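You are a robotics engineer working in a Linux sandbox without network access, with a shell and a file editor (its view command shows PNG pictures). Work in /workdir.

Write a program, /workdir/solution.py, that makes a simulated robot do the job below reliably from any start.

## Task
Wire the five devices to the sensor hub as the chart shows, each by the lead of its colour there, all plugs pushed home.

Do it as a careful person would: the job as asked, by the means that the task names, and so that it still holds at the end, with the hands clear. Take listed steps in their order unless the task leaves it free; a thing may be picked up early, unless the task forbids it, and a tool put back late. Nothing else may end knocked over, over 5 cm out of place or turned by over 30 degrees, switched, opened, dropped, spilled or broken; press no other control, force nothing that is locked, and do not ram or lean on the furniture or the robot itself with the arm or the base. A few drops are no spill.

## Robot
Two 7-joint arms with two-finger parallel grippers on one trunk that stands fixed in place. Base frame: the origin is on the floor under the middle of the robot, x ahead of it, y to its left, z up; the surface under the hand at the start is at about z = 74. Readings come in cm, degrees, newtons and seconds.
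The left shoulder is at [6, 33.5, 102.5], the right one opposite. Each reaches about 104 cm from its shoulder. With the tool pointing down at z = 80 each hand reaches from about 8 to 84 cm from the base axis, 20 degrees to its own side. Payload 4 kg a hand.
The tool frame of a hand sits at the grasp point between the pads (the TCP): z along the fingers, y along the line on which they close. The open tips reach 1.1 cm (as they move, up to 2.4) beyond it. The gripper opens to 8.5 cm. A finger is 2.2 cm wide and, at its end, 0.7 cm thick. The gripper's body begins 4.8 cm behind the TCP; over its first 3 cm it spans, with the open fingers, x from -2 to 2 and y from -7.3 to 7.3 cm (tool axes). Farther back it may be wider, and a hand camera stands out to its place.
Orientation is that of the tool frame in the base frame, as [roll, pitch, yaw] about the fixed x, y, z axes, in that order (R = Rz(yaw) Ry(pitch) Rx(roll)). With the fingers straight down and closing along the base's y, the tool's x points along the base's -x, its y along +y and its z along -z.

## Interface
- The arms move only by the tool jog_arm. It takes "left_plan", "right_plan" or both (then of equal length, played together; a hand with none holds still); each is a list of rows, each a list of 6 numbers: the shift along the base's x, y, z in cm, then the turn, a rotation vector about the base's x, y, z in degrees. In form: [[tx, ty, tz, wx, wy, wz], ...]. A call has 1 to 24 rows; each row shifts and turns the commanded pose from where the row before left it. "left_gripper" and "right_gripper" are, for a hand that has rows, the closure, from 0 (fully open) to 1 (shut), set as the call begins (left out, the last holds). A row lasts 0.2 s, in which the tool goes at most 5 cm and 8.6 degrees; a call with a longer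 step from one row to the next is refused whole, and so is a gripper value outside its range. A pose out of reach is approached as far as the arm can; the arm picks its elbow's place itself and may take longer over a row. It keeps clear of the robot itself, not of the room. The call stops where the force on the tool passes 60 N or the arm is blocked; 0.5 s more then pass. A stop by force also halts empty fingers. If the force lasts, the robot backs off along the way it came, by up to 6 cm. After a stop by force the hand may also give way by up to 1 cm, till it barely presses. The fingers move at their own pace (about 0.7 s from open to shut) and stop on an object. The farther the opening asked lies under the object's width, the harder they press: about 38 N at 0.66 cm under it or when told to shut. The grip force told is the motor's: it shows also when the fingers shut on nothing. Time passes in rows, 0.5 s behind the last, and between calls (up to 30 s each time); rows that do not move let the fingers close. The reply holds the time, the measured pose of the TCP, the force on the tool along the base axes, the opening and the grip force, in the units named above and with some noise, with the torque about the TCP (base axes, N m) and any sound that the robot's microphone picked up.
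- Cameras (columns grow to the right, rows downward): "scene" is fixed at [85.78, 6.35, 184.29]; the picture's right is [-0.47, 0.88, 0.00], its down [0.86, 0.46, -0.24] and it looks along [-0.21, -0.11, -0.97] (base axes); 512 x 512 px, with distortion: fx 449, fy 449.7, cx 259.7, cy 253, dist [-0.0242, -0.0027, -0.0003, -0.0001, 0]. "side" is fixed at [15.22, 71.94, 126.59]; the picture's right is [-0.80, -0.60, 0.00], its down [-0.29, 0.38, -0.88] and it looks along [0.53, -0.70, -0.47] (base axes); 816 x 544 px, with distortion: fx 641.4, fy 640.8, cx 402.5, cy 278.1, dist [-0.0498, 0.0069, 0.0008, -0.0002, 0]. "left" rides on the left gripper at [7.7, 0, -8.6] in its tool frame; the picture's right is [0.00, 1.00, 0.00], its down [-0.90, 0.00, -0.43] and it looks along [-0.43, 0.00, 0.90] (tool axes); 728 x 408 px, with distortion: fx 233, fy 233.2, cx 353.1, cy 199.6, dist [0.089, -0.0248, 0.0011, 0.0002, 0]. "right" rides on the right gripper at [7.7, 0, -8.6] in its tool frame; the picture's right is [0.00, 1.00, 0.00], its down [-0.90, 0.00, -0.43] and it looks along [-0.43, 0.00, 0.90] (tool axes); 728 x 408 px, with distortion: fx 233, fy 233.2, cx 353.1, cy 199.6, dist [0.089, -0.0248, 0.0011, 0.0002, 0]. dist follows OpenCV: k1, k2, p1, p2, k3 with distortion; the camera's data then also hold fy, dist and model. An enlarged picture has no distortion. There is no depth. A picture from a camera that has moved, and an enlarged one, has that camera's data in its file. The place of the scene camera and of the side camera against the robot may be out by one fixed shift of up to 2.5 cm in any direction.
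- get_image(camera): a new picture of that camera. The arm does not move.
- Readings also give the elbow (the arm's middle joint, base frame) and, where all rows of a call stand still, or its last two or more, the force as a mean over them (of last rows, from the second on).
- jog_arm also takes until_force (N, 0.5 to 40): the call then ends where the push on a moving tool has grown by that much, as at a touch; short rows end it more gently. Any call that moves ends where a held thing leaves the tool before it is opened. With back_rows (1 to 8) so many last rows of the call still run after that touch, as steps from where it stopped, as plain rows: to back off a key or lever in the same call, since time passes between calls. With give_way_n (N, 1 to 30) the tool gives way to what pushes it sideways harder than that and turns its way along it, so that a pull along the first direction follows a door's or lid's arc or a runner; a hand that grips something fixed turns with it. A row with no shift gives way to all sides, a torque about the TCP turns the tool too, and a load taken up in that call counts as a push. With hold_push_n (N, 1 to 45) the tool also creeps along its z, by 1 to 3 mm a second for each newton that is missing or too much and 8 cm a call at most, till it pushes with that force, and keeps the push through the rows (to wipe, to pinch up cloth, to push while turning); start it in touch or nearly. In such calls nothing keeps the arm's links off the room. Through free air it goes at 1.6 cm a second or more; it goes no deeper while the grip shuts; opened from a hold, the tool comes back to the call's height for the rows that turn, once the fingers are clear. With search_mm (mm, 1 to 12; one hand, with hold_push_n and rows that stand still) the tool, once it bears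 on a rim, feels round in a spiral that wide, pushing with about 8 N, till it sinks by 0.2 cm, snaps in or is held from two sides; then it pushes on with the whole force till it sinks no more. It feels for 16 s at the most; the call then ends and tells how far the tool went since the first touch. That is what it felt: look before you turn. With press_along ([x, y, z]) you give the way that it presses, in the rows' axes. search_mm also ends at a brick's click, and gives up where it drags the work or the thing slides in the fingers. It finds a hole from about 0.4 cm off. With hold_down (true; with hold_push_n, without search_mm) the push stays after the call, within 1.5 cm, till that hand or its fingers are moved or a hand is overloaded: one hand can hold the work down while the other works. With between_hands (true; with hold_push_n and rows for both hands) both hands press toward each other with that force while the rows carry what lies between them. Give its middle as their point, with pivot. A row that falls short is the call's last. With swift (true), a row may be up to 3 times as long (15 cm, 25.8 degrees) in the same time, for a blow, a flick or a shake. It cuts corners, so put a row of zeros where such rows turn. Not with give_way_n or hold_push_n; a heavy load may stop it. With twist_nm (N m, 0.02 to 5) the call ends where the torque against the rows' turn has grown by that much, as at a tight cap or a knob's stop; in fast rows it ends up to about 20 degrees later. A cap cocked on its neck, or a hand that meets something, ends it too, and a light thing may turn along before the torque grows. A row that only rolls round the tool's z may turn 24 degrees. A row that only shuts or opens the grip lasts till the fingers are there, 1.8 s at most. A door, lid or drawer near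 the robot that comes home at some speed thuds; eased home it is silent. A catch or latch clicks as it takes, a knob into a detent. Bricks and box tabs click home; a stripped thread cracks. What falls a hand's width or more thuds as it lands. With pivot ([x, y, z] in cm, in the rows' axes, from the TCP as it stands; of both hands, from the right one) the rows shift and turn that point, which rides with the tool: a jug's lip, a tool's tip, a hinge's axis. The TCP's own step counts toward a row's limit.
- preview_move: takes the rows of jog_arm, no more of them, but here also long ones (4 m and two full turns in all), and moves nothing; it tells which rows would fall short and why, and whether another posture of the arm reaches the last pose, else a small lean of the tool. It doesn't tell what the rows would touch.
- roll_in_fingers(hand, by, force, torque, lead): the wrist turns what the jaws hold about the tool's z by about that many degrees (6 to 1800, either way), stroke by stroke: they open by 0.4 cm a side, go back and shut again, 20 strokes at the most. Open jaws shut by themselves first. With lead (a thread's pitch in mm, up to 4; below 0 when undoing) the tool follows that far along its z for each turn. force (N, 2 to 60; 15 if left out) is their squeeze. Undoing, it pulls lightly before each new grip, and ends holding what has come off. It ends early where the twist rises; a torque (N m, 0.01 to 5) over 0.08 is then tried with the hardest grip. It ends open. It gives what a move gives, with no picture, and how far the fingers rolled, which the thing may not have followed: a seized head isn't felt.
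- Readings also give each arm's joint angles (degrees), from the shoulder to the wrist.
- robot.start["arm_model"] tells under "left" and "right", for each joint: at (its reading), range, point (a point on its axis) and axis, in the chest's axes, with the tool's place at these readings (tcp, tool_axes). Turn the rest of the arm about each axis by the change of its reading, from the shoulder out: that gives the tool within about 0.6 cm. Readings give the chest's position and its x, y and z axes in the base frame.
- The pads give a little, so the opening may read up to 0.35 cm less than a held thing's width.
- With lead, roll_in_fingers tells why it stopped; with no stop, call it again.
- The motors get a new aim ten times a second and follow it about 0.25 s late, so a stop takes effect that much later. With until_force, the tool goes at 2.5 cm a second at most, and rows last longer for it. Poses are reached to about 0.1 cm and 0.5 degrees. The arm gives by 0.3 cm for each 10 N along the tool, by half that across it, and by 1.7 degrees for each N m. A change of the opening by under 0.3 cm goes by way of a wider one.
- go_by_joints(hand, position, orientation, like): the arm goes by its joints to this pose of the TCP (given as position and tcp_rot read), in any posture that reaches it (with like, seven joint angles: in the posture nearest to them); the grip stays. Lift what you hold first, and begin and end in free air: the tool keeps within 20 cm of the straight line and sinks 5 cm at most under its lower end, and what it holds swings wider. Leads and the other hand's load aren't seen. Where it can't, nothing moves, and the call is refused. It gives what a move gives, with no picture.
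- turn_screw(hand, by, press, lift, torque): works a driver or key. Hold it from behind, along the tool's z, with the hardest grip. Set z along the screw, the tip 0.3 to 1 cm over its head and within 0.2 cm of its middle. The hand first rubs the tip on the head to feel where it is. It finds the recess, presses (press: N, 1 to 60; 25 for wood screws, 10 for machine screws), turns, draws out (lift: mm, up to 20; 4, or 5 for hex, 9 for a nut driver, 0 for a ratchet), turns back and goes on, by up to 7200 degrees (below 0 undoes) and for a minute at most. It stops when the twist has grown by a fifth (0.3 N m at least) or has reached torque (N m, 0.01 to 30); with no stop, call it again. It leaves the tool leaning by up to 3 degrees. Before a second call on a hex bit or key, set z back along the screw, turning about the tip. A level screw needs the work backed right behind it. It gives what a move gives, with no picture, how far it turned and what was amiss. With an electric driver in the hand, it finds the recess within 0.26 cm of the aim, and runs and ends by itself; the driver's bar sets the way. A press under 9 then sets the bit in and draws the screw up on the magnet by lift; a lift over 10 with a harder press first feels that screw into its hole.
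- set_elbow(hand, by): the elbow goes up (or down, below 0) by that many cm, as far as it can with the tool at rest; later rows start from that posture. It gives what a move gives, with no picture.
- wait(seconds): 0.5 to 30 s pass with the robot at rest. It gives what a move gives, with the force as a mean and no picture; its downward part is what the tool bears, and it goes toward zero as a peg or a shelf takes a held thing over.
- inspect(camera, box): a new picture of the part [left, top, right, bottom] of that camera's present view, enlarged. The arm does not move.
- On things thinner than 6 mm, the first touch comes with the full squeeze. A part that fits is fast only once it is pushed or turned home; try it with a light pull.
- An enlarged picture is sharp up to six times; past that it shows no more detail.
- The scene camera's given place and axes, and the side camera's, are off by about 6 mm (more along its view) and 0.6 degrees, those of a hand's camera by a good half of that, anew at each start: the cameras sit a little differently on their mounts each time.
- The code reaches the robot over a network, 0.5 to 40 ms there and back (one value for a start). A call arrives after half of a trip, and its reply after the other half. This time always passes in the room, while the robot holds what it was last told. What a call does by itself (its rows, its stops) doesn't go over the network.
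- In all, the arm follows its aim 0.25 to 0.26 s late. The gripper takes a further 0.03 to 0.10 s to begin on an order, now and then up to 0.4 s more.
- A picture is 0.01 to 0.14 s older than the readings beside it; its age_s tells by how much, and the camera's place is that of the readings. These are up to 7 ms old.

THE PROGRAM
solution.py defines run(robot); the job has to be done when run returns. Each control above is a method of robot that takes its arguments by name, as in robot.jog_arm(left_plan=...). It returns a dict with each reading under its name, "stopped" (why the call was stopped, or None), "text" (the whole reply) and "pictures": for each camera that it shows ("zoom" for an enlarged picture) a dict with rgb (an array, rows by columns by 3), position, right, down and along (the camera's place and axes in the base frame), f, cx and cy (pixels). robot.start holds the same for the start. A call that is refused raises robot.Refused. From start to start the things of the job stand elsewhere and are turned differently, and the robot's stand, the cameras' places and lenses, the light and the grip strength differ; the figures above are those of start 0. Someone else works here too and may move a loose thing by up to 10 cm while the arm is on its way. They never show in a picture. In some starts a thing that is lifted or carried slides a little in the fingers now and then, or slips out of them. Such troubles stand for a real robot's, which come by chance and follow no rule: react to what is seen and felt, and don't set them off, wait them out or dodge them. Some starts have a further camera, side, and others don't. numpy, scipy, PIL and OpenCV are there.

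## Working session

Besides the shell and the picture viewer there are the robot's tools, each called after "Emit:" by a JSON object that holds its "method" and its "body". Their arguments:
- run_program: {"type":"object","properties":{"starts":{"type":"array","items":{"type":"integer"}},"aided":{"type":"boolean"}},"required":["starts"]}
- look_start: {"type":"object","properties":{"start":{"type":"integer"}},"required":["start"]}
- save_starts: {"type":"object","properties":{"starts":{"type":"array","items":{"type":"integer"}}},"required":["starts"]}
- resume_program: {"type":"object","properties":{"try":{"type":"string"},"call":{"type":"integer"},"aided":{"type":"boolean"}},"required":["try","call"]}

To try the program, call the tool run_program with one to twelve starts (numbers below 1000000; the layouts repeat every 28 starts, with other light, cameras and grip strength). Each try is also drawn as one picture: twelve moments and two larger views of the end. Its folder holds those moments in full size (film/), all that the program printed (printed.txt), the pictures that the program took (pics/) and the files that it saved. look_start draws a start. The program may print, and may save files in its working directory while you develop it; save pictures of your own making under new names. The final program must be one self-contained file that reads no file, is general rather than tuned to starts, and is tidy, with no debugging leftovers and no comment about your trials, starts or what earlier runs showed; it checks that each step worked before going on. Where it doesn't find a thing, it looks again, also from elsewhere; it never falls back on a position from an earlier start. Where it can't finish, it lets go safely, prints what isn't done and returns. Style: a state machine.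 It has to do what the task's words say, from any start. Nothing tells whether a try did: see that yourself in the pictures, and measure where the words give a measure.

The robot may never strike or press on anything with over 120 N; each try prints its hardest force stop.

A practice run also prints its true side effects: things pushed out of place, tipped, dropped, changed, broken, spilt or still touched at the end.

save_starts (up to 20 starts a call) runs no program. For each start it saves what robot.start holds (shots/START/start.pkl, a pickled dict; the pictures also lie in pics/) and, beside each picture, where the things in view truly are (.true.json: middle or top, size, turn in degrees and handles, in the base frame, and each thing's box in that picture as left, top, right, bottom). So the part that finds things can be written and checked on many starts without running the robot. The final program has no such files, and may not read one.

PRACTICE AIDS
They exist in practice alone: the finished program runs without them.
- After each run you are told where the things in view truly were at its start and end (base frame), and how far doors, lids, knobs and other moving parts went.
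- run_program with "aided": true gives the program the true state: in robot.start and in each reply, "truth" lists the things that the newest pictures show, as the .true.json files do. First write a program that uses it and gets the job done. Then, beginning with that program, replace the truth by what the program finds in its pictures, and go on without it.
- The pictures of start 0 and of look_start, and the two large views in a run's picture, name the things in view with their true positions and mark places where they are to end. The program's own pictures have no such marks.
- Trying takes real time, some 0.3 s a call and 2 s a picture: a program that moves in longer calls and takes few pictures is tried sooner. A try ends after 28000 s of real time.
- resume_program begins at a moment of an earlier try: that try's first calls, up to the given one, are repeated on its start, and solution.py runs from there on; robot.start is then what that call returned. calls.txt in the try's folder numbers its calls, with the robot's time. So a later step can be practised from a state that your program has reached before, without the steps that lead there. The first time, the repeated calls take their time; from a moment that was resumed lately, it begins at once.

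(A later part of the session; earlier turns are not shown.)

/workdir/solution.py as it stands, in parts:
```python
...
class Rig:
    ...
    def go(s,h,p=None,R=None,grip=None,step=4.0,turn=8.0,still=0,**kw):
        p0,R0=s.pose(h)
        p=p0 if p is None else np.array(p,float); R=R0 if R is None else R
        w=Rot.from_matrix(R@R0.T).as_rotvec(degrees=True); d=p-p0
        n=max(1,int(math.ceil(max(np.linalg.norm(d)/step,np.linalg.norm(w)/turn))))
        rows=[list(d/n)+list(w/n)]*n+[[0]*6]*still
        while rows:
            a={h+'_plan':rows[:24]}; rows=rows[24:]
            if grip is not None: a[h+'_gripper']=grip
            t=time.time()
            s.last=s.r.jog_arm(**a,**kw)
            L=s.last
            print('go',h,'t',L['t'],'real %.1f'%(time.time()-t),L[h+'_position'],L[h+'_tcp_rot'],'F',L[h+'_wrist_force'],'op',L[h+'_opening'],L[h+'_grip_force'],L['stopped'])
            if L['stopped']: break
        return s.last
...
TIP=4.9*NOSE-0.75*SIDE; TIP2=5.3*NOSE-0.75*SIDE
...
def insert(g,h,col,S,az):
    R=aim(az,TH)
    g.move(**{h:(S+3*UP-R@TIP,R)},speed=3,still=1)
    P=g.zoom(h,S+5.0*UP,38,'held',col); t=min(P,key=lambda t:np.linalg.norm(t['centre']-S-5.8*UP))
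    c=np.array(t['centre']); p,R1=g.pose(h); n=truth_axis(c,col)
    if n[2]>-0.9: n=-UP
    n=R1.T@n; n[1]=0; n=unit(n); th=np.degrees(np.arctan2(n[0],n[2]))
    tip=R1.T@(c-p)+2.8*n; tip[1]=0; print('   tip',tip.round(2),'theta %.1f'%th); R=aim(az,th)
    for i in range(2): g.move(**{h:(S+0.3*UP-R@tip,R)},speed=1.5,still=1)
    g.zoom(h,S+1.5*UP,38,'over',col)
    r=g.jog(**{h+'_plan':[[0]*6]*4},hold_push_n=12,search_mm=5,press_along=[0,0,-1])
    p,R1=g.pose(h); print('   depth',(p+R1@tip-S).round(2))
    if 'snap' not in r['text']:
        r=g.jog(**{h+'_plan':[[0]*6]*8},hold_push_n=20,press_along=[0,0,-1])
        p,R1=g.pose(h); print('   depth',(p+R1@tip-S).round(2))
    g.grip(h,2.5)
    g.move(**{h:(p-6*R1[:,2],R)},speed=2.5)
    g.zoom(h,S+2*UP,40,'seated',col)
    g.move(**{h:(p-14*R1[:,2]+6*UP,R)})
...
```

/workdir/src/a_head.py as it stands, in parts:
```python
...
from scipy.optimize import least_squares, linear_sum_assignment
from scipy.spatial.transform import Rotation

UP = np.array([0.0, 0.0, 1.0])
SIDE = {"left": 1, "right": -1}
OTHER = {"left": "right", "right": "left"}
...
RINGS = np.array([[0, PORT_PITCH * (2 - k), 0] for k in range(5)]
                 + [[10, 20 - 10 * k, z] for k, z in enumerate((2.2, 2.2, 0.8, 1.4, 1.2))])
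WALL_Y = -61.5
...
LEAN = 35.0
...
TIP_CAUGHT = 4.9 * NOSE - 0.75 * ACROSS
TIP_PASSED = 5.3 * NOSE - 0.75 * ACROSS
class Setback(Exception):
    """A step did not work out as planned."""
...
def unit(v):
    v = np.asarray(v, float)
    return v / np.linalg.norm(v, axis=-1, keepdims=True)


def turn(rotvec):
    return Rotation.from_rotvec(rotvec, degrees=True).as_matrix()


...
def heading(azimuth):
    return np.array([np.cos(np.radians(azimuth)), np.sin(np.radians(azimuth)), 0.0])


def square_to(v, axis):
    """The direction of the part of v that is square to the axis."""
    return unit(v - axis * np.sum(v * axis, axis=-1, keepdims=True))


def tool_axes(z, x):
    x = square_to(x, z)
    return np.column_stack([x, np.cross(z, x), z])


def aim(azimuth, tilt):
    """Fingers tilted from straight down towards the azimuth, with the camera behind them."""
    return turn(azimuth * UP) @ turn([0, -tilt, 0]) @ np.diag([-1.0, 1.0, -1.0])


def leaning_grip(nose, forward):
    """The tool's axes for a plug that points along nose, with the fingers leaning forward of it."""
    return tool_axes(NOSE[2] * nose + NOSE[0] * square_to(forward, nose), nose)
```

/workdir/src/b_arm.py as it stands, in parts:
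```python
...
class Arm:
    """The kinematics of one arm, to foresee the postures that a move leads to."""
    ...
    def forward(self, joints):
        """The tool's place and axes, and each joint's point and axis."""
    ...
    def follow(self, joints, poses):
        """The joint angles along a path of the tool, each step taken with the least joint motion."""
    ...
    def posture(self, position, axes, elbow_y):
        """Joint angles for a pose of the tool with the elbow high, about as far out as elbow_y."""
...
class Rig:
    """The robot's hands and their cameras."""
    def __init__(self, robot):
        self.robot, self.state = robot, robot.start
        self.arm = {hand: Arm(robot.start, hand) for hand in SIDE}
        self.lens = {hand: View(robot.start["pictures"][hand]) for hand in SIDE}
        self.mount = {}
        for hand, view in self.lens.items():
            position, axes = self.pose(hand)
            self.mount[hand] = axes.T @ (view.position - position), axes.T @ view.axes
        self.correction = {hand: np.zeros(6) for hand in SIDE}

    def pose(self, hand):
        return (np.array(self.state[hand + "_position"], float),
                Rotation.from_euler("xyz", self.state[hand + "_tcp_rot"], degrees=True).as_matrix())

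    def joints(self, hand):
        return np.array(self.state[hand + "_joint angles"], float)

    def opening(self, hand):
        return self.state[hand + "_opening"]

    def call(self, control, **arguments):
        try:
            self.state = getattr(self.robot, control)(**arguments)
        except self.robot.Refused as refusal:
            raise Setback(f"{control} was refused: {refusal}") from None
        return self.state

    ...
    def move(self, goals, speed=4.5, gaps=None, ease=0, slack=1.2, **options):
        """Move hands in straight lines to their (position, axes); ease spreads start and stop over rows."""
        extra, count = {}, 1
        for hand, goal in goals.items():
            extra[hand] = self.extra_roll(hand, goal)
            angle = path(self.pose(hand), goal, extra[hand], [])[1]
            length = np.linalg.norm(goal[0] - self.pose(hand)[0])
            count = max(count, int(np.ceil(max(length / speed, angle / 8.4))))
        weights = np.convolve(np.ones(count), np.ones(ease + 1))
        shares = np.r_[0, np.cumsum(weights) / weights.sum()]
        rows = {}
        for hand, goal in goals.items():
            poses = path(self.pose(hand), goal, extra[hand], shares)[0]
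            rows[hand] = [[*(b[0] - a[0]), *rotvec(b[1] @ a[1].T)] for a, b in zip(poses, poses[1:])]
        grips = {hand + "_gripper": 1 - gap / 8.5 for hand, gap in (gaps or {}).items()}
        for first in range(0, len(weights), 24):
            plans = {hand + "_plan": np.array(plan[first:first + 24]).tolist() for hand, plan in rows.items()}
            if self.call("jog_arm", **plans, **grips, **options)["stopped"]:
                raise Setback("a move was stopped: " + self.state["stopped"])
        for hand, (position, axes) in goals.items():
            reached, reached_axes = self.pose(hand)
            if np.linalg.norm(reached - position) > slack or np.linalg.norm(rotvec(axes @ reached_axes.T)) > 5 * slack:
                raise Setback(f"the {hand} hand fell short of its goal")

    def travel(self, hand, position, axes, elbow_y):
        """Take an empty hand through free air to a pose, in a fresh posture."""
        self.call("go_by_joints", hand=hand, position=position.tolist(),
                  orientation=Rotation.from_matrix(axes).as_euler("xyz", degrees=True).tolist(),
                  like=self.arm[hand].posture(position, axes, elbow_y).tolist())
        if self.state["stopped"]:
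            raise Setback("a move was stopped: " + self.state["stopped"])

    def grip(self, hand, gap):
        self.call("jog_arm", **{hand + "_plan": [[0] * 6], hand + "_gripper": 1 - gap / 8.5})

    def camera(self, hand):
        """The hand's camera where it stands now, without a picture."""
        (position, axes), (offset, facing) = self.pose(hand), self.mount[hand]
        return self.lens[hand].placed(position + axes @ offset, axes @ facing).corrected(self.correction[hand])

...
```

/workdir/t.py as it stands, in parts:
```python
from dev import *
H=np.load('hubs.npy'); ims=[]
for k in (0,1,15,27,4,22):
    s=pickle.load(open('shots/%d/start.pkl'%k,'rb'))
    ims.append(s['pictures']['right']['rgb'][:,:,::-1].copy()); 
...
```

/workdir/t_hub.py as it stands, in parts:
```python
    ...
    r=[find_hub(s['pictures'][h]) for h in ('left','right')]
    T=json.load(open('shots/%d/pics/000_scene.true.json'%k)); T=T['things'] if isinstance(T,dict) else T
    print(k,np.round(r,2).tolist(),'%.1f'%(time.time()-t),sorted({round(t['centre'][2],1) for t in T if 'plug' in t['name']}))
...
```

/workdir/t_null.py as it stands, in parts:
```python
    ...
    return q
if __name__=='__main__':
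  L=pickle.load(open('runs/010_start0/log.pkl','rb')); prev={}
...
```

```bash
cd /workdir && cat > src/c_view.py <<'E'
# ---------------------------------------------------------------- pictures

class View:
    """A picture together with its camera."""

    def __init__(self, picture):
        self.rgb = picture["rgb"]
        self.position = np.array(picture["position"], float)
        self.axes = Rotation.from_matrix(np.column_stack([picture[k] for k in ("right", "down", "along")])).as_matrix()
        self.fx, self.fy = picture["f"], picture.get("fy", picture["f"])
        self.centre = np.array([picture["cx"], picture["cy"]])
        self.distortion = picture.get("dist")
        self.told = self.position, self.axes

    def placed(self, position, axes):
        other = View.__new__(View)
        other.__dict__.update(self.__dict__, position=position, axes=axes, told=(position, axes))
        return other

    def corrected(self, correction):
        """This view with its told place put right by a shift and a turn in the camera's own axes."""
        position, axes = self.told
        other = self.placed(position + axes @ correction[:3], axes @ turn(correction[3:]))
        other.told = self.told
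        return other

    def depth(self, points):
        return (points - self.position) @ self.axes[:, 2]

    def project(self, points):
        local = (points - self.position) @ self.axes
        depth = np.maximum(local[..., 2], 0.1)
        x, y = local[..., 0] / depth, local[..., 1] / depth
        if self.distortion is not None:
            k1, k2, p1, p2, k3 = self.distortion
            r2 = np.minimum(x * x + y * y, 3.5)
            radial = 1 + r2 * (k1 + r2 * (k2 + r2 * k3))
            x, y = (x * radial + 2 * p1 * x * y + p2 * (r2 + 2 * x * x),
                    y * radial + p1 * (r2 + 2 * y * y) + 2 * p2 * x * y)
        return np.stack([self.fx * x, self.fy * y], -1) + self.centre

    def shows(self, points, border=2):
        pixels = self.project(points)
        return np.all((pixels >= border) & (pixels <= np.array(self.rgb.shape[1::-1]) - 1 - border), -1)

    def sample(self, points, image=None):
        """The picture's values where a two-dimensional array of points shows."""
        pixels = self.project(points).astype(np.float32)
        return cv2.remap(self.rgb if image is None else image, pixels[..., 0], pixels[..., 1], cv2.INTER_LINEAR)


def grid(centre, right, down, width, height, step):
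    """Points of a flat patch, as rows by columns."""
    across, along = (np.arange(-n, n + 1) * step for n in (round(width / step / 2), round(height / step / 2)))
    return centre + across[None, :, None] * np.asarray(right) + along[:, None, None] * np.asarray(down)


E
cat > exp3.py <<'E'
import pickle,time
LOG=[]
def snd(r): return [l[:150] for l in r['text'].split('\n') if not any(l.startswith(k) for k in ('t:','left_','right_','chest','truth','left joints','right joints'))]
class Spy:
    def __init__(s,r): s.r=r; s.start=r.start; s.Refused=r.Refused; s.n=0; s.truth=None; s.state=r.start; s.tag=''; s.col=''; s.t0=time.time()
    def __getattr__(s,name):
        def f(**k):
            r=getattr(s.r,name)(**k); s.n+=1
            if name in('get_image','inspect'):
                T=r.get('truth'); s.truth=T['things'] if isinstance(T,dict) else T
                LOG.append(dict(n=s.n,tag=s.tag,col=s.col,cam=k['camera'],pic=list(r['pictures'].values())[0],truth=s.truth,last={k:v for k,v in s.state.items() if k not in('pictures','truth','text','arm_model')}))
            elif name=='preview_move': print('preview',{k:v for k,v in r.items() if k!='pictures'})
            else:
                s.state=r
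                print('%d %s %.1f (%.0f)'%(s.n,name[:3],r['t'],time.time()-s.t0),*['%s %s op %.2f q %s ey %.0f F %s'%(h[0].upper(),r[h+'_position'],r[h+'_opening'],[round(x) for x in r[h+'_joint angles']],r[h+'_elbow'][1],[round(x) for x in r[h+'_wrist_force']]) for h in SIDE if h+'_plan' in k or k.get('hand')==h],snd(r) or '')
            return r
        return f
class Exp:
    def __init__(s,robot):
        s.spy=robot; s.rig=Rig(robot)
        s.origin=robot.start['hub'] if 'hub' in robot.start else s.hub(); s.yaw=0
        print('origin',s.origin); s.rings=s.origin+RINGS
    def hub(s):
        v=s.rig.lens['left']; res=0.2; P=grid([55,0,78.3],[1,0,0],[0,1,0],40,60,res); g=np.sqrt(v.sample(P).astype(np.float32).mean(2))
        a,b=np.moveaxis(grid([0,0],[1,0],[0,1],2.6,20.6,res),-1,0); r=np.hypot(a,(b+2.1)%4.2-2.1)
        sc=cv2.matchTemplate(cv2.copyMakeBorder(g,*[a.shape[0]//2]*2,*[a.shape[1]//2]*2,cv2.BORDER_REPLICATE),cv2.GaussianBlur(((r>.45)&(r<.95)).astype(np.float32),(0,0),.7),cv2.TM_CCOEFF_NORMED)
        p=P[np.unravel_index(sc.argmax(),sc.shape)]; o=np.array([52.96,-2.51,78.3]); return o+np.round((p-o)/5)*5
    def at(s,x,y,z): return s.origin+[x,y,z]
    def elbow(s,h,out=47): return out if h=='left' else max(-out,s.origin[1]+WALL_Y+12)
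    def zoom(s,h,P,m,tag):
        s.spy.tag=tag; return s.rig.zoom(h,np.array(P),m)
    def look(s,h,tag):
        s.spy.tag=tag; return s.rig.look(h)
    def true(s,near):
        T=s.spy.truth; col=s.spy.col; P=[t for t in T if t['name']==col+' plug']
        if not P: raise Setback('no plug in truth')
        t=min(P,key=lambda t:np.linalg.norm(t['centre']-near)); c=np.array(t['centre'])
        cs=np.array([t for t in T if t['name']==col+' lead'][0]['corners']); r=cs[np.argmin(np.linalg.norm(cs-c,axis=1))]
        print('    true',s.spy.tag,c,t.get('tilt'),t.get('yaw'),'rear',r,'off',(c-near).round(2)); return c,unit(c-r),abs(np.linalg.norm(c-r)-2.6)<.3
    def survey(s):
        rig=s.rig
        for h,sd in SIDE.items():
            if rig.joints(h)[6]<0 or rig.joints(h)[2]>0 or sd*rig.state[h+'_elbow'][1]>sd*s.elbow(h)+3:
                rig.travel(h,np.r_[52,s.origin[1]+sd*22,106],aim(-sd*10,0),s.elbow(h))
        for i,(x,y,z,az,tl) in enumerate([(3,12,22,0,0),(3,14,13,40,5),(-3,11,12,15,35)]):
            rig.move({h:(s.at(x,sd*y,z),aim(s.yaw-sd*az,tl)) for h,sd in SIDE.items()},gaps={h:8.5 for h in SIDE})
            for h in SIDE: s.look(h,'survey%d'%i); s.zoom(h,s.rings[:5],2,'hub%d'%i)
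        rig.move({h:(np.r_[max(s.origin[0]+8,56),s.origin[1]+sd*12,107],aim(-sd*10,42)) for h,sd in SIDE.items()})
        for h in SIDE: s.look(h,'chart'); s.zoom(h,[s.at(18,y,-4) for y in(-22,22)]+[s.at(33,y,21) for y in(-22,22)],3,'chartzoom')
    def station(s,a):
        sd=SIDE[a]; level=aim(-sd*85,70); back=-sd*level[:,1]
        nose=np.cos(np.radians(20))*level[:,0]+np.sin(np.radians(20))*back
        return np.r_[47,0.7*s.origin[1]+0.75,118],nose,tool_axes(level[:,2],-nose),leaning_grip(nose,-back)
    def fetch(s,a):
        rig=s.rig; b=OTHER[a]; sd=SIDE[a]; T,n,Ra,Rb=s.station(a)
        rig.travel(a,s.at(3,sd*36,23),aim(180,0),s.elbow(a,44))
        rig.travel(b,T-Rb@TIP_PASSED-5*Rb[:,2]-[0,sd*12,0],Rb,s.elbow(b,42))
        s.look(a,'scan'); s.spy.tag='scene'; s.spy.get_image(camera='scene')
        c,nose,ok=s.true(s.at(-30,sd*36,-4)); az=np.degrees(np.arctan2(-nose[1],-nose[0])); R=aim(az+180,0)
        G=c+1.65*nose+1.8*UP
        rig.move({a:(G+9*UP+[0,-sd*3,0],R)},gaps={a:3.2})
        s.look(a,'hover'); s.zoom(a,[c+3*nose,c-3*nose],2,'lying'); c,nose,ok=s.true(c); G=c+1.65*nose+1.8*UP
        rig.move({a:(G+3*UP,R)}); s.zoom(a,[c+3*nose,c-3*nose],1.5,'lying2'); c,nose,ok=s.true(c); G=c+1.65*nose+1.8*UP
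        rig.move({a:(G,R)},speed=1.5); rig.grip(a,0)
        if not 1.4<rig.opening(a)<1.8: raise Setback('missed')
        p,R=rig.pose(a); tip=R.T@(c+2.8*nose-p)
        rig.move({a:(G+22*UP-5*nose,R)},ease=1)
        rig.move({a:(np.r_[50,s.origin[1]+sd*30,119],turn([-sd*20,0,0])@aim(180,0))},speed=3,ease=4)
        rig.move({a:(T-Ra@tip,Ra)},speed=3,ease=4)
    def take(s,h,tip,n,R,TIP,swing):
        rig=s.rig; o=OTHER[h]; back=-6*square_to(R[:,2],n) if swing else -5*R[:,2]
        rig.move({h:(tip-R@TIP+back,R)},gaps={h:6 if swing else 4},speed=3.5)
        ends=[tip,tip-5.6*n]; tag='hang' if swing else 'offer'
        s.zoom(o,ends,4 if swing else 1.5,tag); s.zoom(h,ends,4 if swing else 1.5,tag); c,_,_=s.true(tip-2.8*n)
        tip=c+2.8*n
        if not swing: rig.move({h:(tip-R@TIP+back/3,R)},speed=2,gaps={h:3})
        rig.move({h:(tip-R@TIP,R)},speed=1.5,gaps={h:5 if swing else 3})
        s.zoom(h,[tip,tip-5.6*n],1.5,'cage'); s.true(c)
        rig.grip(h,0)
        if not 1.4<rig.opening(h)<1.8: raise Setback('missed')
    def insert(s,h,S,az):
        rig=s.rig; R=aim(az,LEAN); TIP=s.tips[h]
        rig.move({h:(S+2.5*UP-R@TIP,R)},speed=3)
        s.zoom(h,[S+2.5*UP,S+6.5*UP],1.2,'held'); c,n,ok=s.true(S+5.3*UP); p,R1=rig.pose(h)
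        if not ok or n[2]>-.9: n=-UP
        n=R1.T@n; n[1]=0; n=unit(n); th=np.degrees(np.arctan2(n[0],n[2]))
        tip=R1.T@(c-p)+2.8*n; print('    tip',tip.round(2),'theta %.1f'%th); tip[1]=0; R=aim(az,th)
        for i in range(2): rig.move({h:(S+0.3*UP-R@tip,R)},speed=1.5)
        s.zoom(h,[S,S+4*UP],1.2,'over'); s.true(S+3.1*UP)
        r=rig.call('jog_arm',**{h+'_plan':[[0]*6]*4},hold_push_n=12,search_mm=5,press_along=[0,0,-1])
        if 'snap' not in r['text']: r=rig.call('jog_arm',**{h+'_plan':[[0]*6]*8},hold_push_n=20,press_along=[0,0,-1])
        p,R1=rig.pose(h); print('    depth',(p+R1@tip-S).round(2))
        if 'snap' not in r['text']: raise Setback('no snap')
        rig.grip(h,2.6); rig.move({h:(p-6*R1[:,2],R)},speed=2.5,slack=2)
        s.zoom(h,[S,S+4.5*UP],1.5,'seated')
    def lead(s,col,dev,port,a):
        rig=s.rig; b=OTHER[a]; sd=SIDE[a]; s.spy.col=col; s.tips={a:TIP_CAUGHT,b:TIP_PASSED}
        s.fetch(a); T,n,Ra,Rb=s.station(a)
        s.take(b,T,n,Rb,TIP_PASSED,False)
        rig.grip(a,3.2); p,R=rig.pose(a); rig.move({a:(p-6*R[:,2],R)})
        az=-sd*45; H=T+[6.5,-sd*2,-25]
        rig.move({a:(np.r_[52,T[1]+sd*14,104],aim(az,LEAN))})
        s.take(a,H,-UP,aim(az,LEAN),TIP_CAUGHT,True)
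        D,P=s.rings[5+dev],s.rings[port-1]; hd='left' if D[1]>P[1] else 'right'; hp=OTHER[hd]; d=SIDE[hd]
        yd=RINGS[5+dev,1]; azd=s.yaw-d*(20 if abs(yd)>15 else 35)
        rig.move({h:(np.r_[53,T[1]+SIDE[h]*10,z],aim(-SIDE[h]*25,LEAN)) for h,z in((a,101),(b,105))})
        azp=next((az for az in s.yaw+d*np.arange(10,-21,-5) if np.linalg.norm((P-18.5*heading(az))[:2]-[6,-d*33.5])>31),s.yaw-d*20)
        rig.move({hd:(s.at(8,yd+d,20),aim(azd,LEAN)),hp:(s.at(0,yd-d*16,20),aim(azp+d*10,LEAN))})
        s.insert(hd,D,azd)
        p,R=rig.pose(hd); rig.move({hd:(p-5*R[:,2]+7*UP,R)})
        rig.move({hd:(s.at(6,d*max(26,d*yd+8),24),aim(-d*15,15))})
        R=aim(azp,LEAN); rig.move({hp:(P+13*UP-1.5*heading(s.yaw)-R@s.tips[hp],R)})
        s.insert(hp,P,azp)
        p,R=rig.pose(hp); rig.move({hp:(p-2*R[:,2]+7*UP,R)})
        rig.move({h:(s.at(3,SIDE[h]*22,23),aim(-SIDE[h]*15,5)) for h in SIDE})
        for h in SIDE: s.zoom(h,[s.at(5,y,z) for y in(-22,22) for z in(0,12)],2,'after')
JOBS=[('yellow',2,5),('green',3,2),('black',1,1),('grey',0,3),('orange',4,4)]
def run(robot):
    spy=Spy(robot); e=Exp(spy)
    try:
        e.survey()
        for col,dev,port in JOBS:
            print('=====',col); e.lead(col,dev,port,'left' if col in('yellow','orange') else 'right')
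    except Setback as x: print('SETBACK',x)
    finally:
        if 'hub' not in robot.start: pickle.dump(LOG,open('log.pkl','wb'))
E
cat > mock.py <<'E'
"""kinematic mock: python3 mock.py module starts"""
import sys,pickle,json,numpy as np,io,contextlib
src=open(sys.argv[1]).read(); M={}; exec(src,M); globals().update({k:M[k] for k in('Arm','turn','rotvec','unit','SIDE','Rotation')})
HUB=np.load('hubs.npy')
def segd(a,b,c,d):
    t=np.linspace(0,1,12)[:,None]; return np.linalg.norm((a+t*(b-a))[:,None]-(c+t*(d-c))[None],axis=-1).min()
class Mock:
    class Refused(Exception): pass
    def __init__(s,k):
        s.start=pickle.load(open('shots/%d/start.pkl'%k,'rb')); o=np.array([52.96,-2.51,78.3]); s.o=o+np.round((np.r_[HUB[k,1:3],78.3]-o)/5)*5; s.start['hub']=s.o
        s.arm={h:Arm(s.start,h) for h in SIDE}; s.q={h:np.array(s.start[h+'_joint angles'],float) for h in SIDE}; s.t=0; s.op={h:8.5 for h in SIDE}
        T=json.load(open('shots/%d/pics/000_scene.true.json'%k)); s.T=T['things'] if isinstance(T,dict) else T; s.worst={}; s.n=0; s.where=''
        for c in('left','right','side'):
            try: T=json.load(open('shots/%d/pics/000_%s.true.json'%(k,c))); T=T['things'] if isinstance(T,dict) else T
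            except Exception: continue
            s.T+=[t for t in T if not any(u['name']==t['name'] and u['centre']==t['centre'] for u in s.T)]
    def note(s,key,v):
        if key not in s.worst or v<s.worst[key][0]: s.worst[key]=(round(float(v),1),s.n)
    def check(s):
        S={}
        for h in SIDE:
            q=s.q[h]; a=s.arm[h]; p,R,P,_=a.forward(q); m=np.minimum(q-a.range[:,0],a.range[:,1]-q)
            s.note(h[0]+'j2',q[1]); s.note(h[0]+'lim%d'%(m.argmin()+1),m.min()) if m.min()<12 else 0
            S[h]=[(P[1],P[3],5.5),(P[3],P[5],4.6),(P[5],p-13*R[:,2],4.6)]
            if h=='right': s.note('wall',min(P[3,1]-5.5,P[5,1]-4.6,(p+R@[7.7,0,-8.6])[1]-3)-(s.o[1]-61.5))
        s.note('arms',min(segd(a,b,c,d)-r-u for a,b,r in S['left'] for c,d,u in S['right']))
    def reply(s):
        r={'t':s.t,'stopped':None,'text':'heard: snap' if s.snap else 't:'}; s.n+=1
        for h in SIDE:
            p,R,P,_=s.arm[h].forward(s.q[h]); r.update({h+'_position':p.round(2).tolist(),h+'_tcp_rot':Rotation.from_matrix(R).as_euler('xyz',degrees=True).tolist(),h+'_joint angles':s.q[h].tolist(),h+'_elbow':P[3].tolist(),h+'_opening':max(s.op[h],1.5),h+'_wrist_force':[0,0,0]})
        return r
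    def jog_arm(s,**k):
        s.snap='hold_push_n' in k; tr={}
        for h in SIDE:
            if h+'_gripper' in k: s.op[h]=8.5*(1-k[h+'_gripper'])
            if h+'_plan' in k:
                p,R,_,_=s.arm[h].forward(s.q[h]); poses=[]
                for row in k[h+'_plan']:
                    assert np.linalg.norm(row[:3])<=5 and np.linalg.norm(row[3:])<=8.6,row
                    for i in range(2): p=p+np.array(row[:3])/2; R=turn(np.array(row[3:])/2)@R; poses.append((p,R))
                tr[h]=s.arm[h].follow(s.q[h],poses); s.note(h[0]+'-speed',-np.abs(np.diff(np.vstack([s.q[h],tr[h]]),axis=0)).max()*10)
        for i in range(1,len(poses),2):
            for h in tr: s.q[h]=tr[h][i]
            s.check()
        s.t+=len(poses)*.1+.7; return s.reply()
    def go_by_joints(s,hand,position,orientation,like):
        s.snap=False; q0=s.q[hand]; R=Rotation.from_euler('xyz',orientation,degrees=True).as_matrix(); q1=s.arm[hand].follow(np.array(like),[(np.array(position),R)]*3)[-1]
        for t in np.linspace(0,1,12):
            s.q[hand]=q0+t*(q1-q0); s.check(); s.note('travelz',s.arm[hand].forward(s.q[hand])[0][2]-78.3)
        s.t+=3; return s.reply()
    def get_image(s,camera): s.n+=1; return {'pictures':{camera:s.start['pictures'][camera]},'truth':s.T}
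    def inspect(s,camera,box): s.n+=1; return {'pictures':{'zoom':s.start['pictures'][camera]},'truth':s.T}
if __name__=='__main__':
    real=M['Exp'].true
    M['Exp'].true=lambda s,near: real(s,near) if s.spy.tag in('scene','lying','lying2') else (near,-M['UP'],False)
    ks=[int(a) for a in sys.argv[2:]] or range(28)
    for k in ks:
        m=Mock(k); f=io.StringIO()
        with contextlib.redirect_stdout(f): M['run'](m)
        if len(ks)==1: print(f.getvalue())
        print(k,m.o[:2].round(),'t %.0f'%m.t,m.worst,[l for l in f.getvalue().split('\n') if 'SETBACK' in l],flush=True)
E
cat src/a_head.py src/b_arm.py src/c_view.py exp3.py > solution.py && time python3 mock.py solution.py 0 | cut -c1-220 | head -120
```

```text
origin [52.96 -2.51 78.3 ]
1 jog 1.5 (0) L [56.0, 9.53, 100.26] op 8.50 q [8, 40, -35, 64, 22, 82, 140] ey 30 F [0, 0, 0] R [55.94, -14.52, 100.32] op 8.50 q [-9, 47, -66, 68, 42, 89, 131] ey -39 F [0, 0, 0] 
6 jog 3.2 (0) L [55.96, 11.49, 91.3] op 8.50 q [-2, 43, -44, 82, 31, 63, 174] ey 35 F [0, 0, 0] R [55.96, -16.51, 91.3] op 8.50 q [-19, 54, -73, 85, 54, 74, 162] ey -45 F [0, 0, 0] 
11 jog 4.9 (0) L [49.95, 8.46, 90.34] op 8.50 q [40, 22, 4, 124, 80, 10, 82] ey 23 F [0, 0, 0] R [49.96, -13.51, 90.3] op 8.50 q [-15, 33, -60, 127, 97, 38, 78] ey -39 F [0, 0, 0] 
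16 jog 6.6 (0) L [60.96, 9.49, 107.0] op 8.50 q [15, 17, -19, 98, 40, 31, 130] ey 30 F [0, 0, 0] R [60.96, -14.51, 107.0] op 8.50 q [-25, 28, -70, 101, 67, 45, 116] ey -42 F [0, 0, 0] 
===== yellow
21 go_ 9.6 (1) L [55.96, 33.49, 101.3] op 8.50 q [-26, 35, -46, 75, 24, 80, -19] ey 44 F [0, 0, 0] 
22 go_ 12.6 (1) R [47.11, -16.45, 127.46] op 8.50 q [-39, 19, -78, 60, 9, 92, 150] ey -42 F [0, 0, 0] 
    true scene [43.1 29.3 74.7] 90 -165.0 rear [45.7 29.4 74.7] off [20.14 -4.19  0.4 ]
25 jog 14.5 (1) L [41.45, 26.24, 85.5] op 3.20 q [-20, 30, -42, 117, 29, 43, -43] ey 41 F [0, 0, 0] 
    true lying [43.1 29.3 74.7] 90 -165.0 rear [45.7 29.4 74.7] off [0. 0. 0.]
28 jog 15.6 (1) L [41.45, 29.23, 79.5] op 3.20 q [-19, 36, -35, 122, 38, 33, -46] ey 42 F [0, 0, 0] 
    true lying2 [43.1 29.3 74.7] 90 -165.0 rear [45.7 29.4 74.7] off [0. 0. 0.]
30 jog 16.9 (1) L [41.45, 29.24, 76.5] op 3.20 q [-15, 40, -30, 123, 43, 28, -49] ey 41 F [0, 0, 0] 
31 jog 17.8 (1) L [41.45, 29.24, 76.5] op 1.50 q [-15, 40, -30, 123, 43, 28, -49] ey 41 F [0, 0, 0] 
32 jog 19.9 (1) L [46.45, 29.43, 98.5] op 1.50 q [-30, 24, -50, 97, 20, 68, -27] ey 42 F [0, 0, 0] 
33 jog 22.8 (1) L [50.0, 27.49, 119.0] op 1.50 q [-37, 27, -57, 60, 3, 99, -15] ey 45 F [0, 0, 0] 
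34 jog 26.3 (1) L [47.28, 0.34, 119.63] op 1.50 q [-45, 46, -92, 99, -14, 34, 47] ey 55 F [0, 0, 0] 
35 jog 27.8 (1) R [47.12, -4.46, 127.46] op 4.00 q [-9, 23, -69, 53, 19, 92, 134] ey -36 F [0, 0, 0] 
38 jog 28.9 (1) R [47.88, -3.28, 124.43] op 3.00 q [-9, 23, -68, 59, 20, 86, 133] ey -37 F [0, 0, 0] 
39 jog 30.0 (1) R [48.26, -2.69, 122.92] op 3.00 q [-9, 24, -68, 61, 20, 83, 133] ey -37 F [0, 0, 0] 
41 jog 30.9 (1) R [48.26, -2.69, 122.92] op 1.50 q [-9, 24, -68, 61, 20, 83, 133] ey -37 F [0, 0, 0] 
42 jog 31.8 (1) L [47.28, 0.34, 119.63] op 3.20 q [-45, 46, -92, 99, -14, 34, 47] ey 55 F [0, 0, 0] 
43 jog 32.9 (1) L [46.79, 5.96, 121.68] op 3.20 q [-54, 46, -97, 97, -14, 43, 47] ey 58 F [0, 0, 0] 
44 jog 38.0 (1) L [52.0, 12.99, 104.0] op 3.20 q [-43, 48, -100, 107, 62, 54, 152] ey 55 F [0, 0, 0] 
45 jog 39.5 (1) L [48.73, 1.77, 97.9] op 6.00 q [-20, 42, -83, 112, 75, 44, 128] ey 44 F [0, 0, 0] 
48 jog 41.2 (1) L [52.97, -2.48, 97.9] op 5.00 q [-11, 47, -79, 102, 75, 47, 131] ey 40 F [0, 0, 0] 
50 jog 42.1 (1) L [52.97, -2.48, 97.9] op 1.50 q [-11, 47, -79, 102, 75, 47, 131] ey 40 F [0, 0, 0] 
51 jog 43.8 (2) L [53.0, 9.0, 101.0] op 1.50 q [-26, 35, -82, 110, 71, 48, 118] ey 44 F [0, 0, 0] R [53.0, -11.01, 105.0] op 1.50 q [-27, 19, -66, 106, 39, 35, 146] ey -40 F [0, 0, 0] 
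52 jog 45.1 (2) L [60.96, -1.51, 98.3] op 1.50 q [-7, 50, -73, 90, 75, 51, 131] ey 38 F [0, 0, 0] R [52.96, -18.51, 98.31] op 1.50 q [-30, 18, -57, 119, 47, 21, 140] ey -40 F [0, 0, 0] 
53 jog 46.6 (2) L [62.34, -2.08, 86.5] op 1.50 q [-3, 58, -63, 95, 92, 42, 117] ey 36 F [0, 0, 0] 
    tip [2.19 0.   4.45] theta 35.0
55 jog 47.7 (2) L [62.34, -2.08, 84.3] op 1.50 q [-3, 60, -61, 96, 96, 41, 114] ey 35 F [0, 0, 0] 
56 jog 48.6 (2) L [62.35, -2.08, 84.3] op 1.50 q [-3, 60, -61, 96, 96, 41, 114] ey 35 F [0, 0, 0] 
58 jog 50.1 (2) L [62.35, -2.08, 84.3] op 1.50 q [-3, 60, -61, 96, 96, 41, 114] ey 35 F [0, 0, 0] ['heard: snap']
    depth [ 0.01 -0.    0.3 ]
59 jog 51.0 (2) L [62.35, -2.08, 84.3] op 2.60 q [-3, 60, -61, 96, 96, 41, 114] ey 35 F [0, 0, 0] 
60 jog 52.3 (2) L [59.53, -0.1, 89.22] op 2.60 q [-7, 53, -65, 101, 90, 42, 116] ey 38 F [0, 0, 0] 
62 jog 53.6 (2) L [57.18, 1.54, 100.31] op 2.60 q [-14, 44, -77, 98, 72, 50, 130] ey 41 F [0, 0, 0] 
63 jog 55.3 (2) L [58.96, 23.49, 102.3] op 2.60 q [-31, 45, -81, 84, 52, 76, 146] ey 49 F [0, 0, 0] 
64 jog 56.4 (2) R [50.72, -11.04, 96.59] op 1.50 q [5, 18, -37, 118, 63, 29, 101] ey -33 F [0, 0, 0] 
65 jog 57.9 (2) R [52.22, -11.04, 86.1] op 1.50 q [14, 32, -26, 124, 105, 27, 59] ey -28 F [0, 0, 0] 
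    tip [ 2.42 -0.    4.77] theta 35.0
67 jog 59.0 (2) R [52.22, -11.04, 83.9] op 1.50 q [13, 35, -27, 125, 112, 30, 52] ey -28 F [0, 0, 0] 
68 jog 59.9 (2) R [52.22, -11.04, 83.9] op 1.50 q [13, 35, -27, 125, 112, 30, 52] ey -28 F [0, 0, 0] 
70 jog 61.4 (2) R [52.22, -11.04, 83.9] op 1.50 q [13, 35, -27, 125, 112, 30, 52] ey -28 F [0, 0, 0] ['heard: snap']
    depth [-0.   0.   0.3]
71 jog 62.3 (2) R [52.22, -11.04, 83.9] op 2.60 q [13, 35, -27, 125, 112, 30, 52] ey -28 F [0, 0, 0] 
72 jog 63.6 (2) R [48.83, -11.64, 88.82] op 2.60 q [15, 25, -27, 128, 98, 26, 63] ey -29 F [0, 0, 0] 
74 jog 64.7 (2) R [47.7, -11.84, 97.46] op 2.60 q [7, 12, -35, 122, 58, 28, 103] ey -33 F [0, 0, 0] 
75 jog 66.2 (2) L [55.96, 19.49, 101.3] op 2.60 q [-21, 47, -77, 77, 48, 86, 144] ey 45 F [0, 0, 0] R [55.96, -24.51, 101.3] op 2.60 q [-18, 32, -46, 80, 24, 73, 166] ey -40 F [0, 0, 0] 
===== green
78 go_ 69.2 (2) R [55.96, -38.51, 101.3] op 2.60 q [-28, 33, -37, 75, 20, 79, -9] ey -44 F [0, 0, 0] 
79 go_ 72.2 (2) L [47.11, 14.44, 127.46] op 2.60 q [-35, 21, -80, 60, 13, 92, 145] ey 42 F [0, 0, 0] 
    true scene [ 47.8 -45.4  74.7] 90 -155.0 rear [ 50.4 -44.8  74.7] off [24.84 -6.89  0.4 ]
82 jog 73.9 (2) R [46.19, -42.77, 85.5] op 3.20 q [-39, 34, -37, 108, 27, 47, 1] ey -48 F [0, 0, 0] 
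    true lying [ 47.8 -45.4  74.7] 90 -155.0 rear [ 50.4 -44.8  74.7] off [0. 0. 0.]
85 jog 75.0 (2) R [46.19, -45.77, 79.5] op 3.20 q [-39, 41, -32, 109, 33, 39, 0] ey -51 F [0, 0, 0] 
    true lying2 [ 47.8 -45.4  74.7] 90 -155.0 rear [ 50.4 -44.8  74.7] off [0. 0. 0.]
87 jog 76.3 (2) R [46.2, -45.77, 76.5] op 3.20 q [-37, 44, -29, 110, 36, 35, -2] ey -51 F [0, 0, 0] 
88 jog 77.2 (2) R [46.2, -45.77, 76.5] op 1.50 q [-37, 44, -29, 110, 36, 35, -2] ey -51 F [0, 0, 0] 
89 jog 79.3 (2) R [51.06, -44.65, 98.5] op 1.50 q [-41, 30, -42, 86, 21, 72, 9] ey -47 F [0, 0, 0] 
90 jog 82.4 (2) R [50.0, -32.51, 119.0] op 1.50 q [-38, 26, -47, 58, -2, 102, -6] ey -44 F [0, 0, 0] 
91 jog 86.1 (2) R [47.28, -2.36, 119.64] op 1.50 q [-48, 38, -83, 99, -34, 42, 64] ey -53 F [0, 0, 0] 
92 jog 87.6 (2) L [47.12, 2.44, 127.46] op 4.00 q [-4, 25, -70, 51, 24, 92, 131] ey 35 F [0, 0, 0] 
95 jog 88.7 (3) L [47.88, 1.27, 124.43] op 3.00 q [-5, 26, -70, 57, 24, 87, 130] ey 36 F [0, 0, 0] 
96 jog 89.8 (3) L [48.26, 0.68, 122.92] op 3.00 q [-5, 26, -69, 59, 24, 84, 129] ey 36 F [0, 0, 0] 
98 jog 90.7 (3) L [48.26, 0.68, 122.92] op 1.50 q [-5, 26, -69, 59, 24, 84, 129] ey 36 F [0, 0, 0] 
99 jog 91.6 (3) R [47.28, -2.36, 119.64] op 3.20 q [-48, 38, -83, 99, -34, 42, 64] ey -53 F [0, 0, 0] 
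100 jog 92.7 (3) R [46.79, -7.97, 121.69] op 3.20 q [-57, 38, -86, 97, -33, 51, 64] ey -55 F [0, 0, 0] 
101 jog 97.8 (3) R [52.0, -15.01, 104.0] op 3.20 q [-48, 39, -92, 108, 48, 43, 166] ey -53 F [0, 0, 0] 
102 jog 99.3 (3) R [48.73, -3.78, 97.9] op 6.00 q [-21, 31, -70, 114, 58, 28, 141] ey -41 F [0, 0, 0] 
105 jog 100.8 (3) R [52.97, 0.46, 97.9] op 5.00 q [-11, 36, -65, 104, 60, 33, 142] ey -39 F [0, 0, 0] 
107 jog 101.7 (3) R [52.97, 0.46, 97.9] op 1.50 q [-11, 36, -65, 104, 60, 33, 142] ey -39 F [0, 0, 0] 
108 jog 103.4 (3) L [53.0, 8.99, 105.0] op 1.50 q [-23, 21, -67, 105, 45, 38, 139] ey 40 F [0, 0, 0] R [53.0, -11.0, 101.0] op 1.50 q [-25, 23, -66, 111, 53, 33, 133] ey -41 F [0, 0, 0] 
109 jog 104.5 (3) L [52.96, 3.49, 98.3] op 1.50 q [3, 26, -48, 107, 62, 36, 111] ey 33 F [0, 0, 0] R [60.96, -13.51, 98.3] op 1.50 q [-29, 40, -68, 101, 56, 35, 153] ey -47 F [0, 0, 0] 
110 jog 106.0 (3) R [62.34, -12.94, 87.1] op 1.50 q [-17, 44, -46, 107, 76, 17, 134] ey -42 F [0, 0, 0] 
    tip [ 2.19 -0.    4.45] theta 35.0
112 jog 107.1 (3) R [62.34, -12.95, 84.9] op 1.50 q [-13, 44, -40, 108, 84, 12, 125] ey -40 F [0, 0, 0] 
113 jog 108.0 (3) R [62.35, -12.94, 84.9] op 1.50 q [-13, 44, -40, 108, 84, 12, 125] ey -40 F [0, 0, 0] 
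115 jog 109.5 (3) R [62.35, -12.94, 84.9] op 1.50 q [-13, 44, -40, 108, 84, 12, 125] ey -40 F [0, 0, 0] ['heard: snap']
    depth [0.01 0.   0.3 ]
116 jog 110.4 (3) R [62.35, -12.94, 84.9] op 2.60 q [-13, 44, -40, 108, 84, 12, 125] ey -40 F [0, 0, 0] 
117 jog 111.7 (3) R [59.53, -14.91, 89.82] op 2.60 q [-23, 40, -52, 111, 71, 18, 138] ey -44 F [0, 0, 0] 
119 jog 113.0 (3) R [57.18, -16.56, 100.91] op 2.60 q [-40, 36, -77, 106, 51, 36, 158] ey -49 F [0, 0, 0] 
120 jog 114.5 (3) R [58.96, -28.51, 102.3] op 2.60 q [-36, 38, -70, 85, 41, 68, 159] ey -49 F [0, 0, 0] 
121 jog 115.6 (3) L [50.72, 1.82, 96.6] op 1.50 q [16, 27, -42, 108, 67, 43, 92] ey 29 F [0, 0, 0] 
122 jog 117.1 (3) L [52.22, 1.82, 86.1] op 1.50 q [22, 38, -32, 113, 91, 37, 68] ey 24 F [0, 0, 0] 
    tip [2.42 0.   4.77] theta 35.0
124 jog 118.2 (3) L [52.22, 1.82, 83.9] op 1.50 q [23, 40, -31, 114, 96, 37, 62] ey 23 F [0, 0, 0] 
125 jog 119.1 (3) L [52.22, 1.82, 83.9] op 1.50 q [23, 40, -31, 114, 96, 37, 62] ey 23 F [0, 0, 0] 
127 jog 120.6 (3) L [52.22, 1.82, 83.9] op 1.50 q [23, 40, -31, 114, 96, 37, 62] ey 23 F [0, 0, 0] ['heard: snap']
    depth [-0.  -0.   0.3]
128 jog 121.5 (3) L [52.22, 1.82, 83.9] op 2.60 q [23, 40, -31, 114, 96, 37, 62] ey 23 F [0, 0, 0] 
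129 jog 122.8 (3) L [48.83, 2.42, 88.82] op 2.60 q [22, 32, -34, 117, 86, 38, 69] ey 25 F [0, 0, 0] 
131 jog 123.9 (3) L [47.7, 2.62, 97.46] op 2.60 q [16, 22, -42, 111, 64, 42, 91] ey 29 F [0, 0, 0] 
132 jog 125.6 (3) L [55.96, 19.49, 101.3] op 2.60 q [-15, 36, -55, 77, 32, 77, 156] ey 40 F [0, 0, 0] R [55.96, -24.51, 101.3] op 2.60 q [-26, 40, -67, 79, 38, 79, 155] ey -45 F [0, 0, 0] 
===== black
135 go_ 128.6 (3) R [55.96, -38.51, 101.3] op 2.60 q [-28, 33, -37, 75, 20, 79, -9] ey -44 F [0, 0, 0] 
136 go_ 131.6 (3) L [47.11, 14.44, 127.46] op 2.60 q [-35, 21, -80, 60, 13, 92, 145] ey 42 F [0, 0, 0] 
    true scene [ 59.3 -37.5  74.7] 90 -161.0 rear [ 61.9 -37.2  74.7] off [36.34  1.01  0.4 ]
139 jog 133.1 (3) R [57.66, -34.69, 85.5] op 3.20 q [-22, 44, -34, 87, 28, 58, -13] ey -44 F [0, 0, 0] 
    true lying [ 59.3 -37.5  74.7] 90 -161.0 rear [ 61.9 -37.2  74.7] off [0. 0. 0.]
142 jog 134.2 (4) R [57.66, -37.69, 79.5] op 3.20 q [-24, 49, -32, 89, 31, 50, -13] ey -46 F [0, 0, 0] 
    true lying2 [ 59.3 -37.5  74.7] 90 -161.0 rear [ 61.9 -37.2  74.7] off [0. 0. 0.]
144 jog 135.5 (4) R [57.66, -37.69, 76.5] op 3.20 q [-23, 52, -30, 90, 33, 47, -14] ey -46 F [0, 0, 0] 
145 jog 136.4 (4) R [57.66, -37.69, 76.5] op 1.50 q [-23, 52, -30, 90, 33, 47, -14] ey -46 F [0, 0, 0] 
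146 jog 138.5 (4) R [62.63, -37.11, 98.5] op 1.50 q [-21, 43, -36, 62, 24, 82, -5] ey -44 F [0, 0, 0] 
147 jog 141.8 (4) R [50.0, -32.51, 119.0] op 1.50 q [-38, 25, -47, 58, -2, 102, -6] ey -44 F [0, 0, 0] 
148 jog 145.5 (4) R [47.28, -2.36, 119.63] op 1.50 q [-48, 38, -83, 99, -34, 42, 65] ey -53 F [0, 0, 0] 
149 jog 147.0 (4) L [47.12, 2.44, 127.46] op 4.00 q [-4, 25, -70, 51, 24, 92, 131] ey 35 F [0, 0, 0] 
152 jog 148.1 (4) L [47.88, 1.27, 124.43] op 3.00 q [-5, 26, -70, 57, 24, 87, 130] ey 36 F [0, 0, 0] 
153 jog 149.2 (4) L [48.26, 0.68, 122.92] op 3.00 q [-5, 26, -69, 59, 24, 84, 129] ey 36 F [0, 0, 0] 
155 jog 150.1 (4) L [48.26, 0.68, 122.92] op 1.50 q [-5, 26, -69, 59, 24, 84, 129] ey 36 F [0, 0, 0] 
156 jog 151.0 (4) R [47.28, -2.36, 119.63] op 3.20 q [-48, 38, -83, 99, -34, 42, 65] ey -53 F [0, 0, 0] 
157 jog 152.1 (4) R [46.79, -7.98, 121.68] op 3.20 q [-57, 37, -86, 97, -33, 51, 64] ey -55 F [0, 0, 0] 
158 jog 157.2 (4) R [52.0, -15.01, 104.0] op 3.20 q [-48, 38, -92, 108, 47, 43, 166] ey -53 F [0, 0, 0] 
159 jog 158.7 (4) R [48.72, -3.78, 97.9] op 6.00 q [-20, 30, -69, 114, 58, 28, 142] ey -41 F [0, 0, 0] 
162 jog 160.4 (4) R [52.97, 0.47, 97.9] op 5.00 q [-11, 36, -65, 104, 60, 33, 142] ey -38 F [0, 0, 0] 
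164 jog 161.3 (4) R [52.97, 0.47, 97.9] op 1.50 q [-11, 36, -65, 104, 60, 33, 142] ey -38 F [0, 0, 0] 
real	0m9.045s
user	0m8.471s
sys	0m0.300s
```

```bash
cd /workdir && export OMP_NUM_THREADS=1 OPENBLAS_NUM_THREADS=1; (python3 mock.py solution.py 0 1 2 3 4 5 6 7 > m1.txt &  python3 mock.py solution.py 15 16 22 26 27 12 21 14 > m2.txt; wait); cat m1.txt m2.txt
```

```text
0 [53. -3.] t 306 {'l-speed': (-221.6, 10), 'r-speed': (-172.7, 74), 'lj2': (16.7, 15), 'rj2': (12.4, 73), 'wall': (2.6, 100), 'arms': (12.1, 47), 'llim7': (1.5, 5), 'travelz': (22.3, 134), 'rlim7': (8.7, 214)} []
1 [48. -8.] t 309 {'lj2': (14.4, 21), 'rj2': (6.3, 63), 'wall': (4.0, 145), 'arms': (12.1, 48), 'travelz': (14.4, 0), 'l-speed': (-184.6, 11), 'r-speed': (-205.5, 11), 'llim7': (6.3, 6), 'rlim7': (-6.9, 215), 'rlim4': (6.8, 11), 'rlim6': (11.7, 90)} []
2 [53.  7.] t 313 {'l-speed': (-303.5, 11), 'r-speed': (-123.5, 11), 'lj2': (9.0, 279), 'rj2': (25.9, 0), 'wall': (-7.1, 215), 'arms': (12.1, 105), 'travelz': (19.1, 21), 'llim6': (11.6, 33), 'llim7': (-63.2, 299)} []
3 [48. -3.] t 305 {'l-speed': (-249.0, 10), 'r-speed': (-233.4, 289), 'lj2': (10.2, 20), 'rj2': (9.7, 62), 'wall': (1.5, 100), 'arms': (12.1, 47), 'llim7': (-4.0, 5), 'rlim4': (10.9, 10), 'travelz': (21.9, 20), 'rlim7': (10.6, 77)} []
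4 [58.  7.] t 315 {'l-speed': (-189.6, 11), 'r-speed': (-132.2, 11), 'lj2': (9.0, 279), 'rj2': (23.9, 0), 'wall': (-8.0, 101), 'arms': (12.1, 105), 'rlim7': (6.9, 6), 'travelz': (18.8, 21), 'llim6': (11.6, 33), 'llim7': (-48.4, 300)} []
5 [58.  2.] t 309 {'lj2': (17.5, 108), 'rj2': (22.2, 262), 'wall': (-4.6, 101), 'arms': (12.1, 48), 'travelz': (22.2, 192), 'rlim6': (8.7, 0), 'l-speed': (-184.1, 11), 'r-speed': (-123.1, 75), 'llim7': (-8.2, 6)} []
6 [58.  7.] t 315 {'l-speed': (-196.0, 11), 'r-speed': (-143.0, 11), 'lj2': (8.9, 51), 'rj2': (23.2, 0), 'wall': (-8.0, 101), 'arms': (12.1, 105), 'rlim7': (2.3, 6), 'travelz': (19.4, 21), 'llim6': (11.6, 33), 'llim7': (-48.6, 300)} []
7 [53.  2.] t 305 {'l-speed': (-303.4, 10), 'r-speed': (-217.0, 10), 'lj2': (14.3, 15), 'rj2': (17.3, 15), 'wall': (-3.8, 214), 'arms': (12.1, 104), 'llim7': (-3.0, 5), 'rlim7': (3.8, 5), 'travelz': (22.1, 191)} []
15 [53. 12.] t 314 {'l-speed': (-324.0, 11), 'r-speed': (-130.2, 11), 'lj2': (6.4, 131), 'rj2': (21.2, 262), 'wall': (-7.4, 157), 'arms': (12.1, 105), 'rlim7': (5.1, 6), 'llim4': (10.4, 11), 'travelz': (21.8, 21), 'llim6': (7.5, 33), 'llim7': (-55.1, 299)} []
16 [48.  7.] t 305 {'l-speed': (-327.6, 10), 'r-speed': (-132.7, 10), 'lj2': (5.3, 20), 'rj2': (18.9, 15), 'wall': (-7.1, 214), 'arms': (12.1, 47), 'llim7': (-9.4, 43), 'llim4': (6.6, 10), 'travelz': (22.1, 191), 'llim6': (11.8, 260)} []
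22 [58. -3.] t 307 {'l-speed': (-160.9, 10), 'r-speed': (-182.8, 10), 'lj2': (20.6, 204), 'rj2': (17.7, 73), 'wall': (2.1, 157), 'arms': (12.1, 104), 'llim7': (-2.6, 5), 'rlim7': (1.7, 5), 'travelz': (22.4, 134)} []
26 [48.  7.] t 304 {'l-speed': (-243.2, 10), 'r-speed': (-169.6, 10), 'lj2': (5.7, 20), 'rj2': (15.2, 21), 'wall': (-7.1, 157), 'arms': (12.1, 104), 'llim7': (-8.8, 271), 'rlim7': (10.7, 5), 'llim4': (7.5, 10), 'travelz': (22.1, 191), 'llim6': (11.7, 32)} []
27 [43. 12.] t 307 {'l-speed': (-378.0, 10), 'r-speed': (-123.9, 10), 'lj2': (0.4, 302), 'rj2': (8.7, 289), 'wall': (-7.3, 157), 'arms': (12.1, 104), 'llim7': (-155.5, 294), 'llim4': (-5.3, 10), 'travelz': (22.2, 191), 'llim6': (8.0, 260), 'rlim4': (12.0, 144)} []
12 [48. -3.] t 308 {'lj2': (16.3, 233), 'rj2': (9.7, 63), 'wall': (1.6, 101), 'arms': (12.1, 48), 'travelz': (16.2, 0), 'l-speed': (-181.6, 233), 'r-speed': (-234.4, 290), 'rlim4': (11.0, 11), 'rlim7': (10.6, 78)} []
21 [48. -3.] t 308 {'lj2': (11.1, 16), 'rj2': (9.7, 63), 'wall': (1.8, 215), 'arms': (12.1, 48), 'travelz': (22.2, 135), 'l-speed': (-227.3, 11), 'r-speed': (-235.0, 290), 'llim7': (6.8, 6), 'rlim4': (11.0, 11), 'rlim7': (10.6, 75)} []
14 [48.  2.] t 305 {'l-speed': (-392.4, 10), 'r-speed': (-189.1, 289), 'lj2': (7.1, 15), 'rj2': (13.2, 21), 'wall': (-3.9, 214), 'arms': (12.1, 47), 'llim7': (-1.6, 5), 'llim4': (10.6, 10), 'travelz': (22.0, 191)} []
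```

```bash
cd /workdir && cat > exp4.py <<'E'
def run(robot):
    spy=Spy(robot); e=Exp(spy); rig=e.rig
    def el(h,by):
        r=rig.call('set_elbow',hand=h,by=by); print('   by',by,r[h+'_elbow'])
    try:
        print(time.time())
        rig.travel('right',e.at(3,-36,23),aim(180,0),-36); print(rig.state['right_elbow'],rig.state['right_tcp_rot'])
        print(rig.arm['right'].posture(e.at(3,-36,23),aim(180,0),-36).round())
        rig.travel('left',e.at(3,16,23),aim(-20,30),42); print(rig.state['left_elbow'])
        for by in(-1,-3,2,1,10,-2,-2): el('left',by)
        rig.travel('left',e.at(3,16,23),aim(-20,30),50); print(rig.state['left_elbow'])
        spy.preview_move(left_plan=[[0,0,-5,0,0,0],[-30,0,0,0,0,0]])
        print(time.time())
    except Setback as x: print('SETBACK',x)
E
cat src/a_head.py src/b_arm.py src/c_view.py exp3.py exp4.py > solution.py
```

```text
(no output)
```

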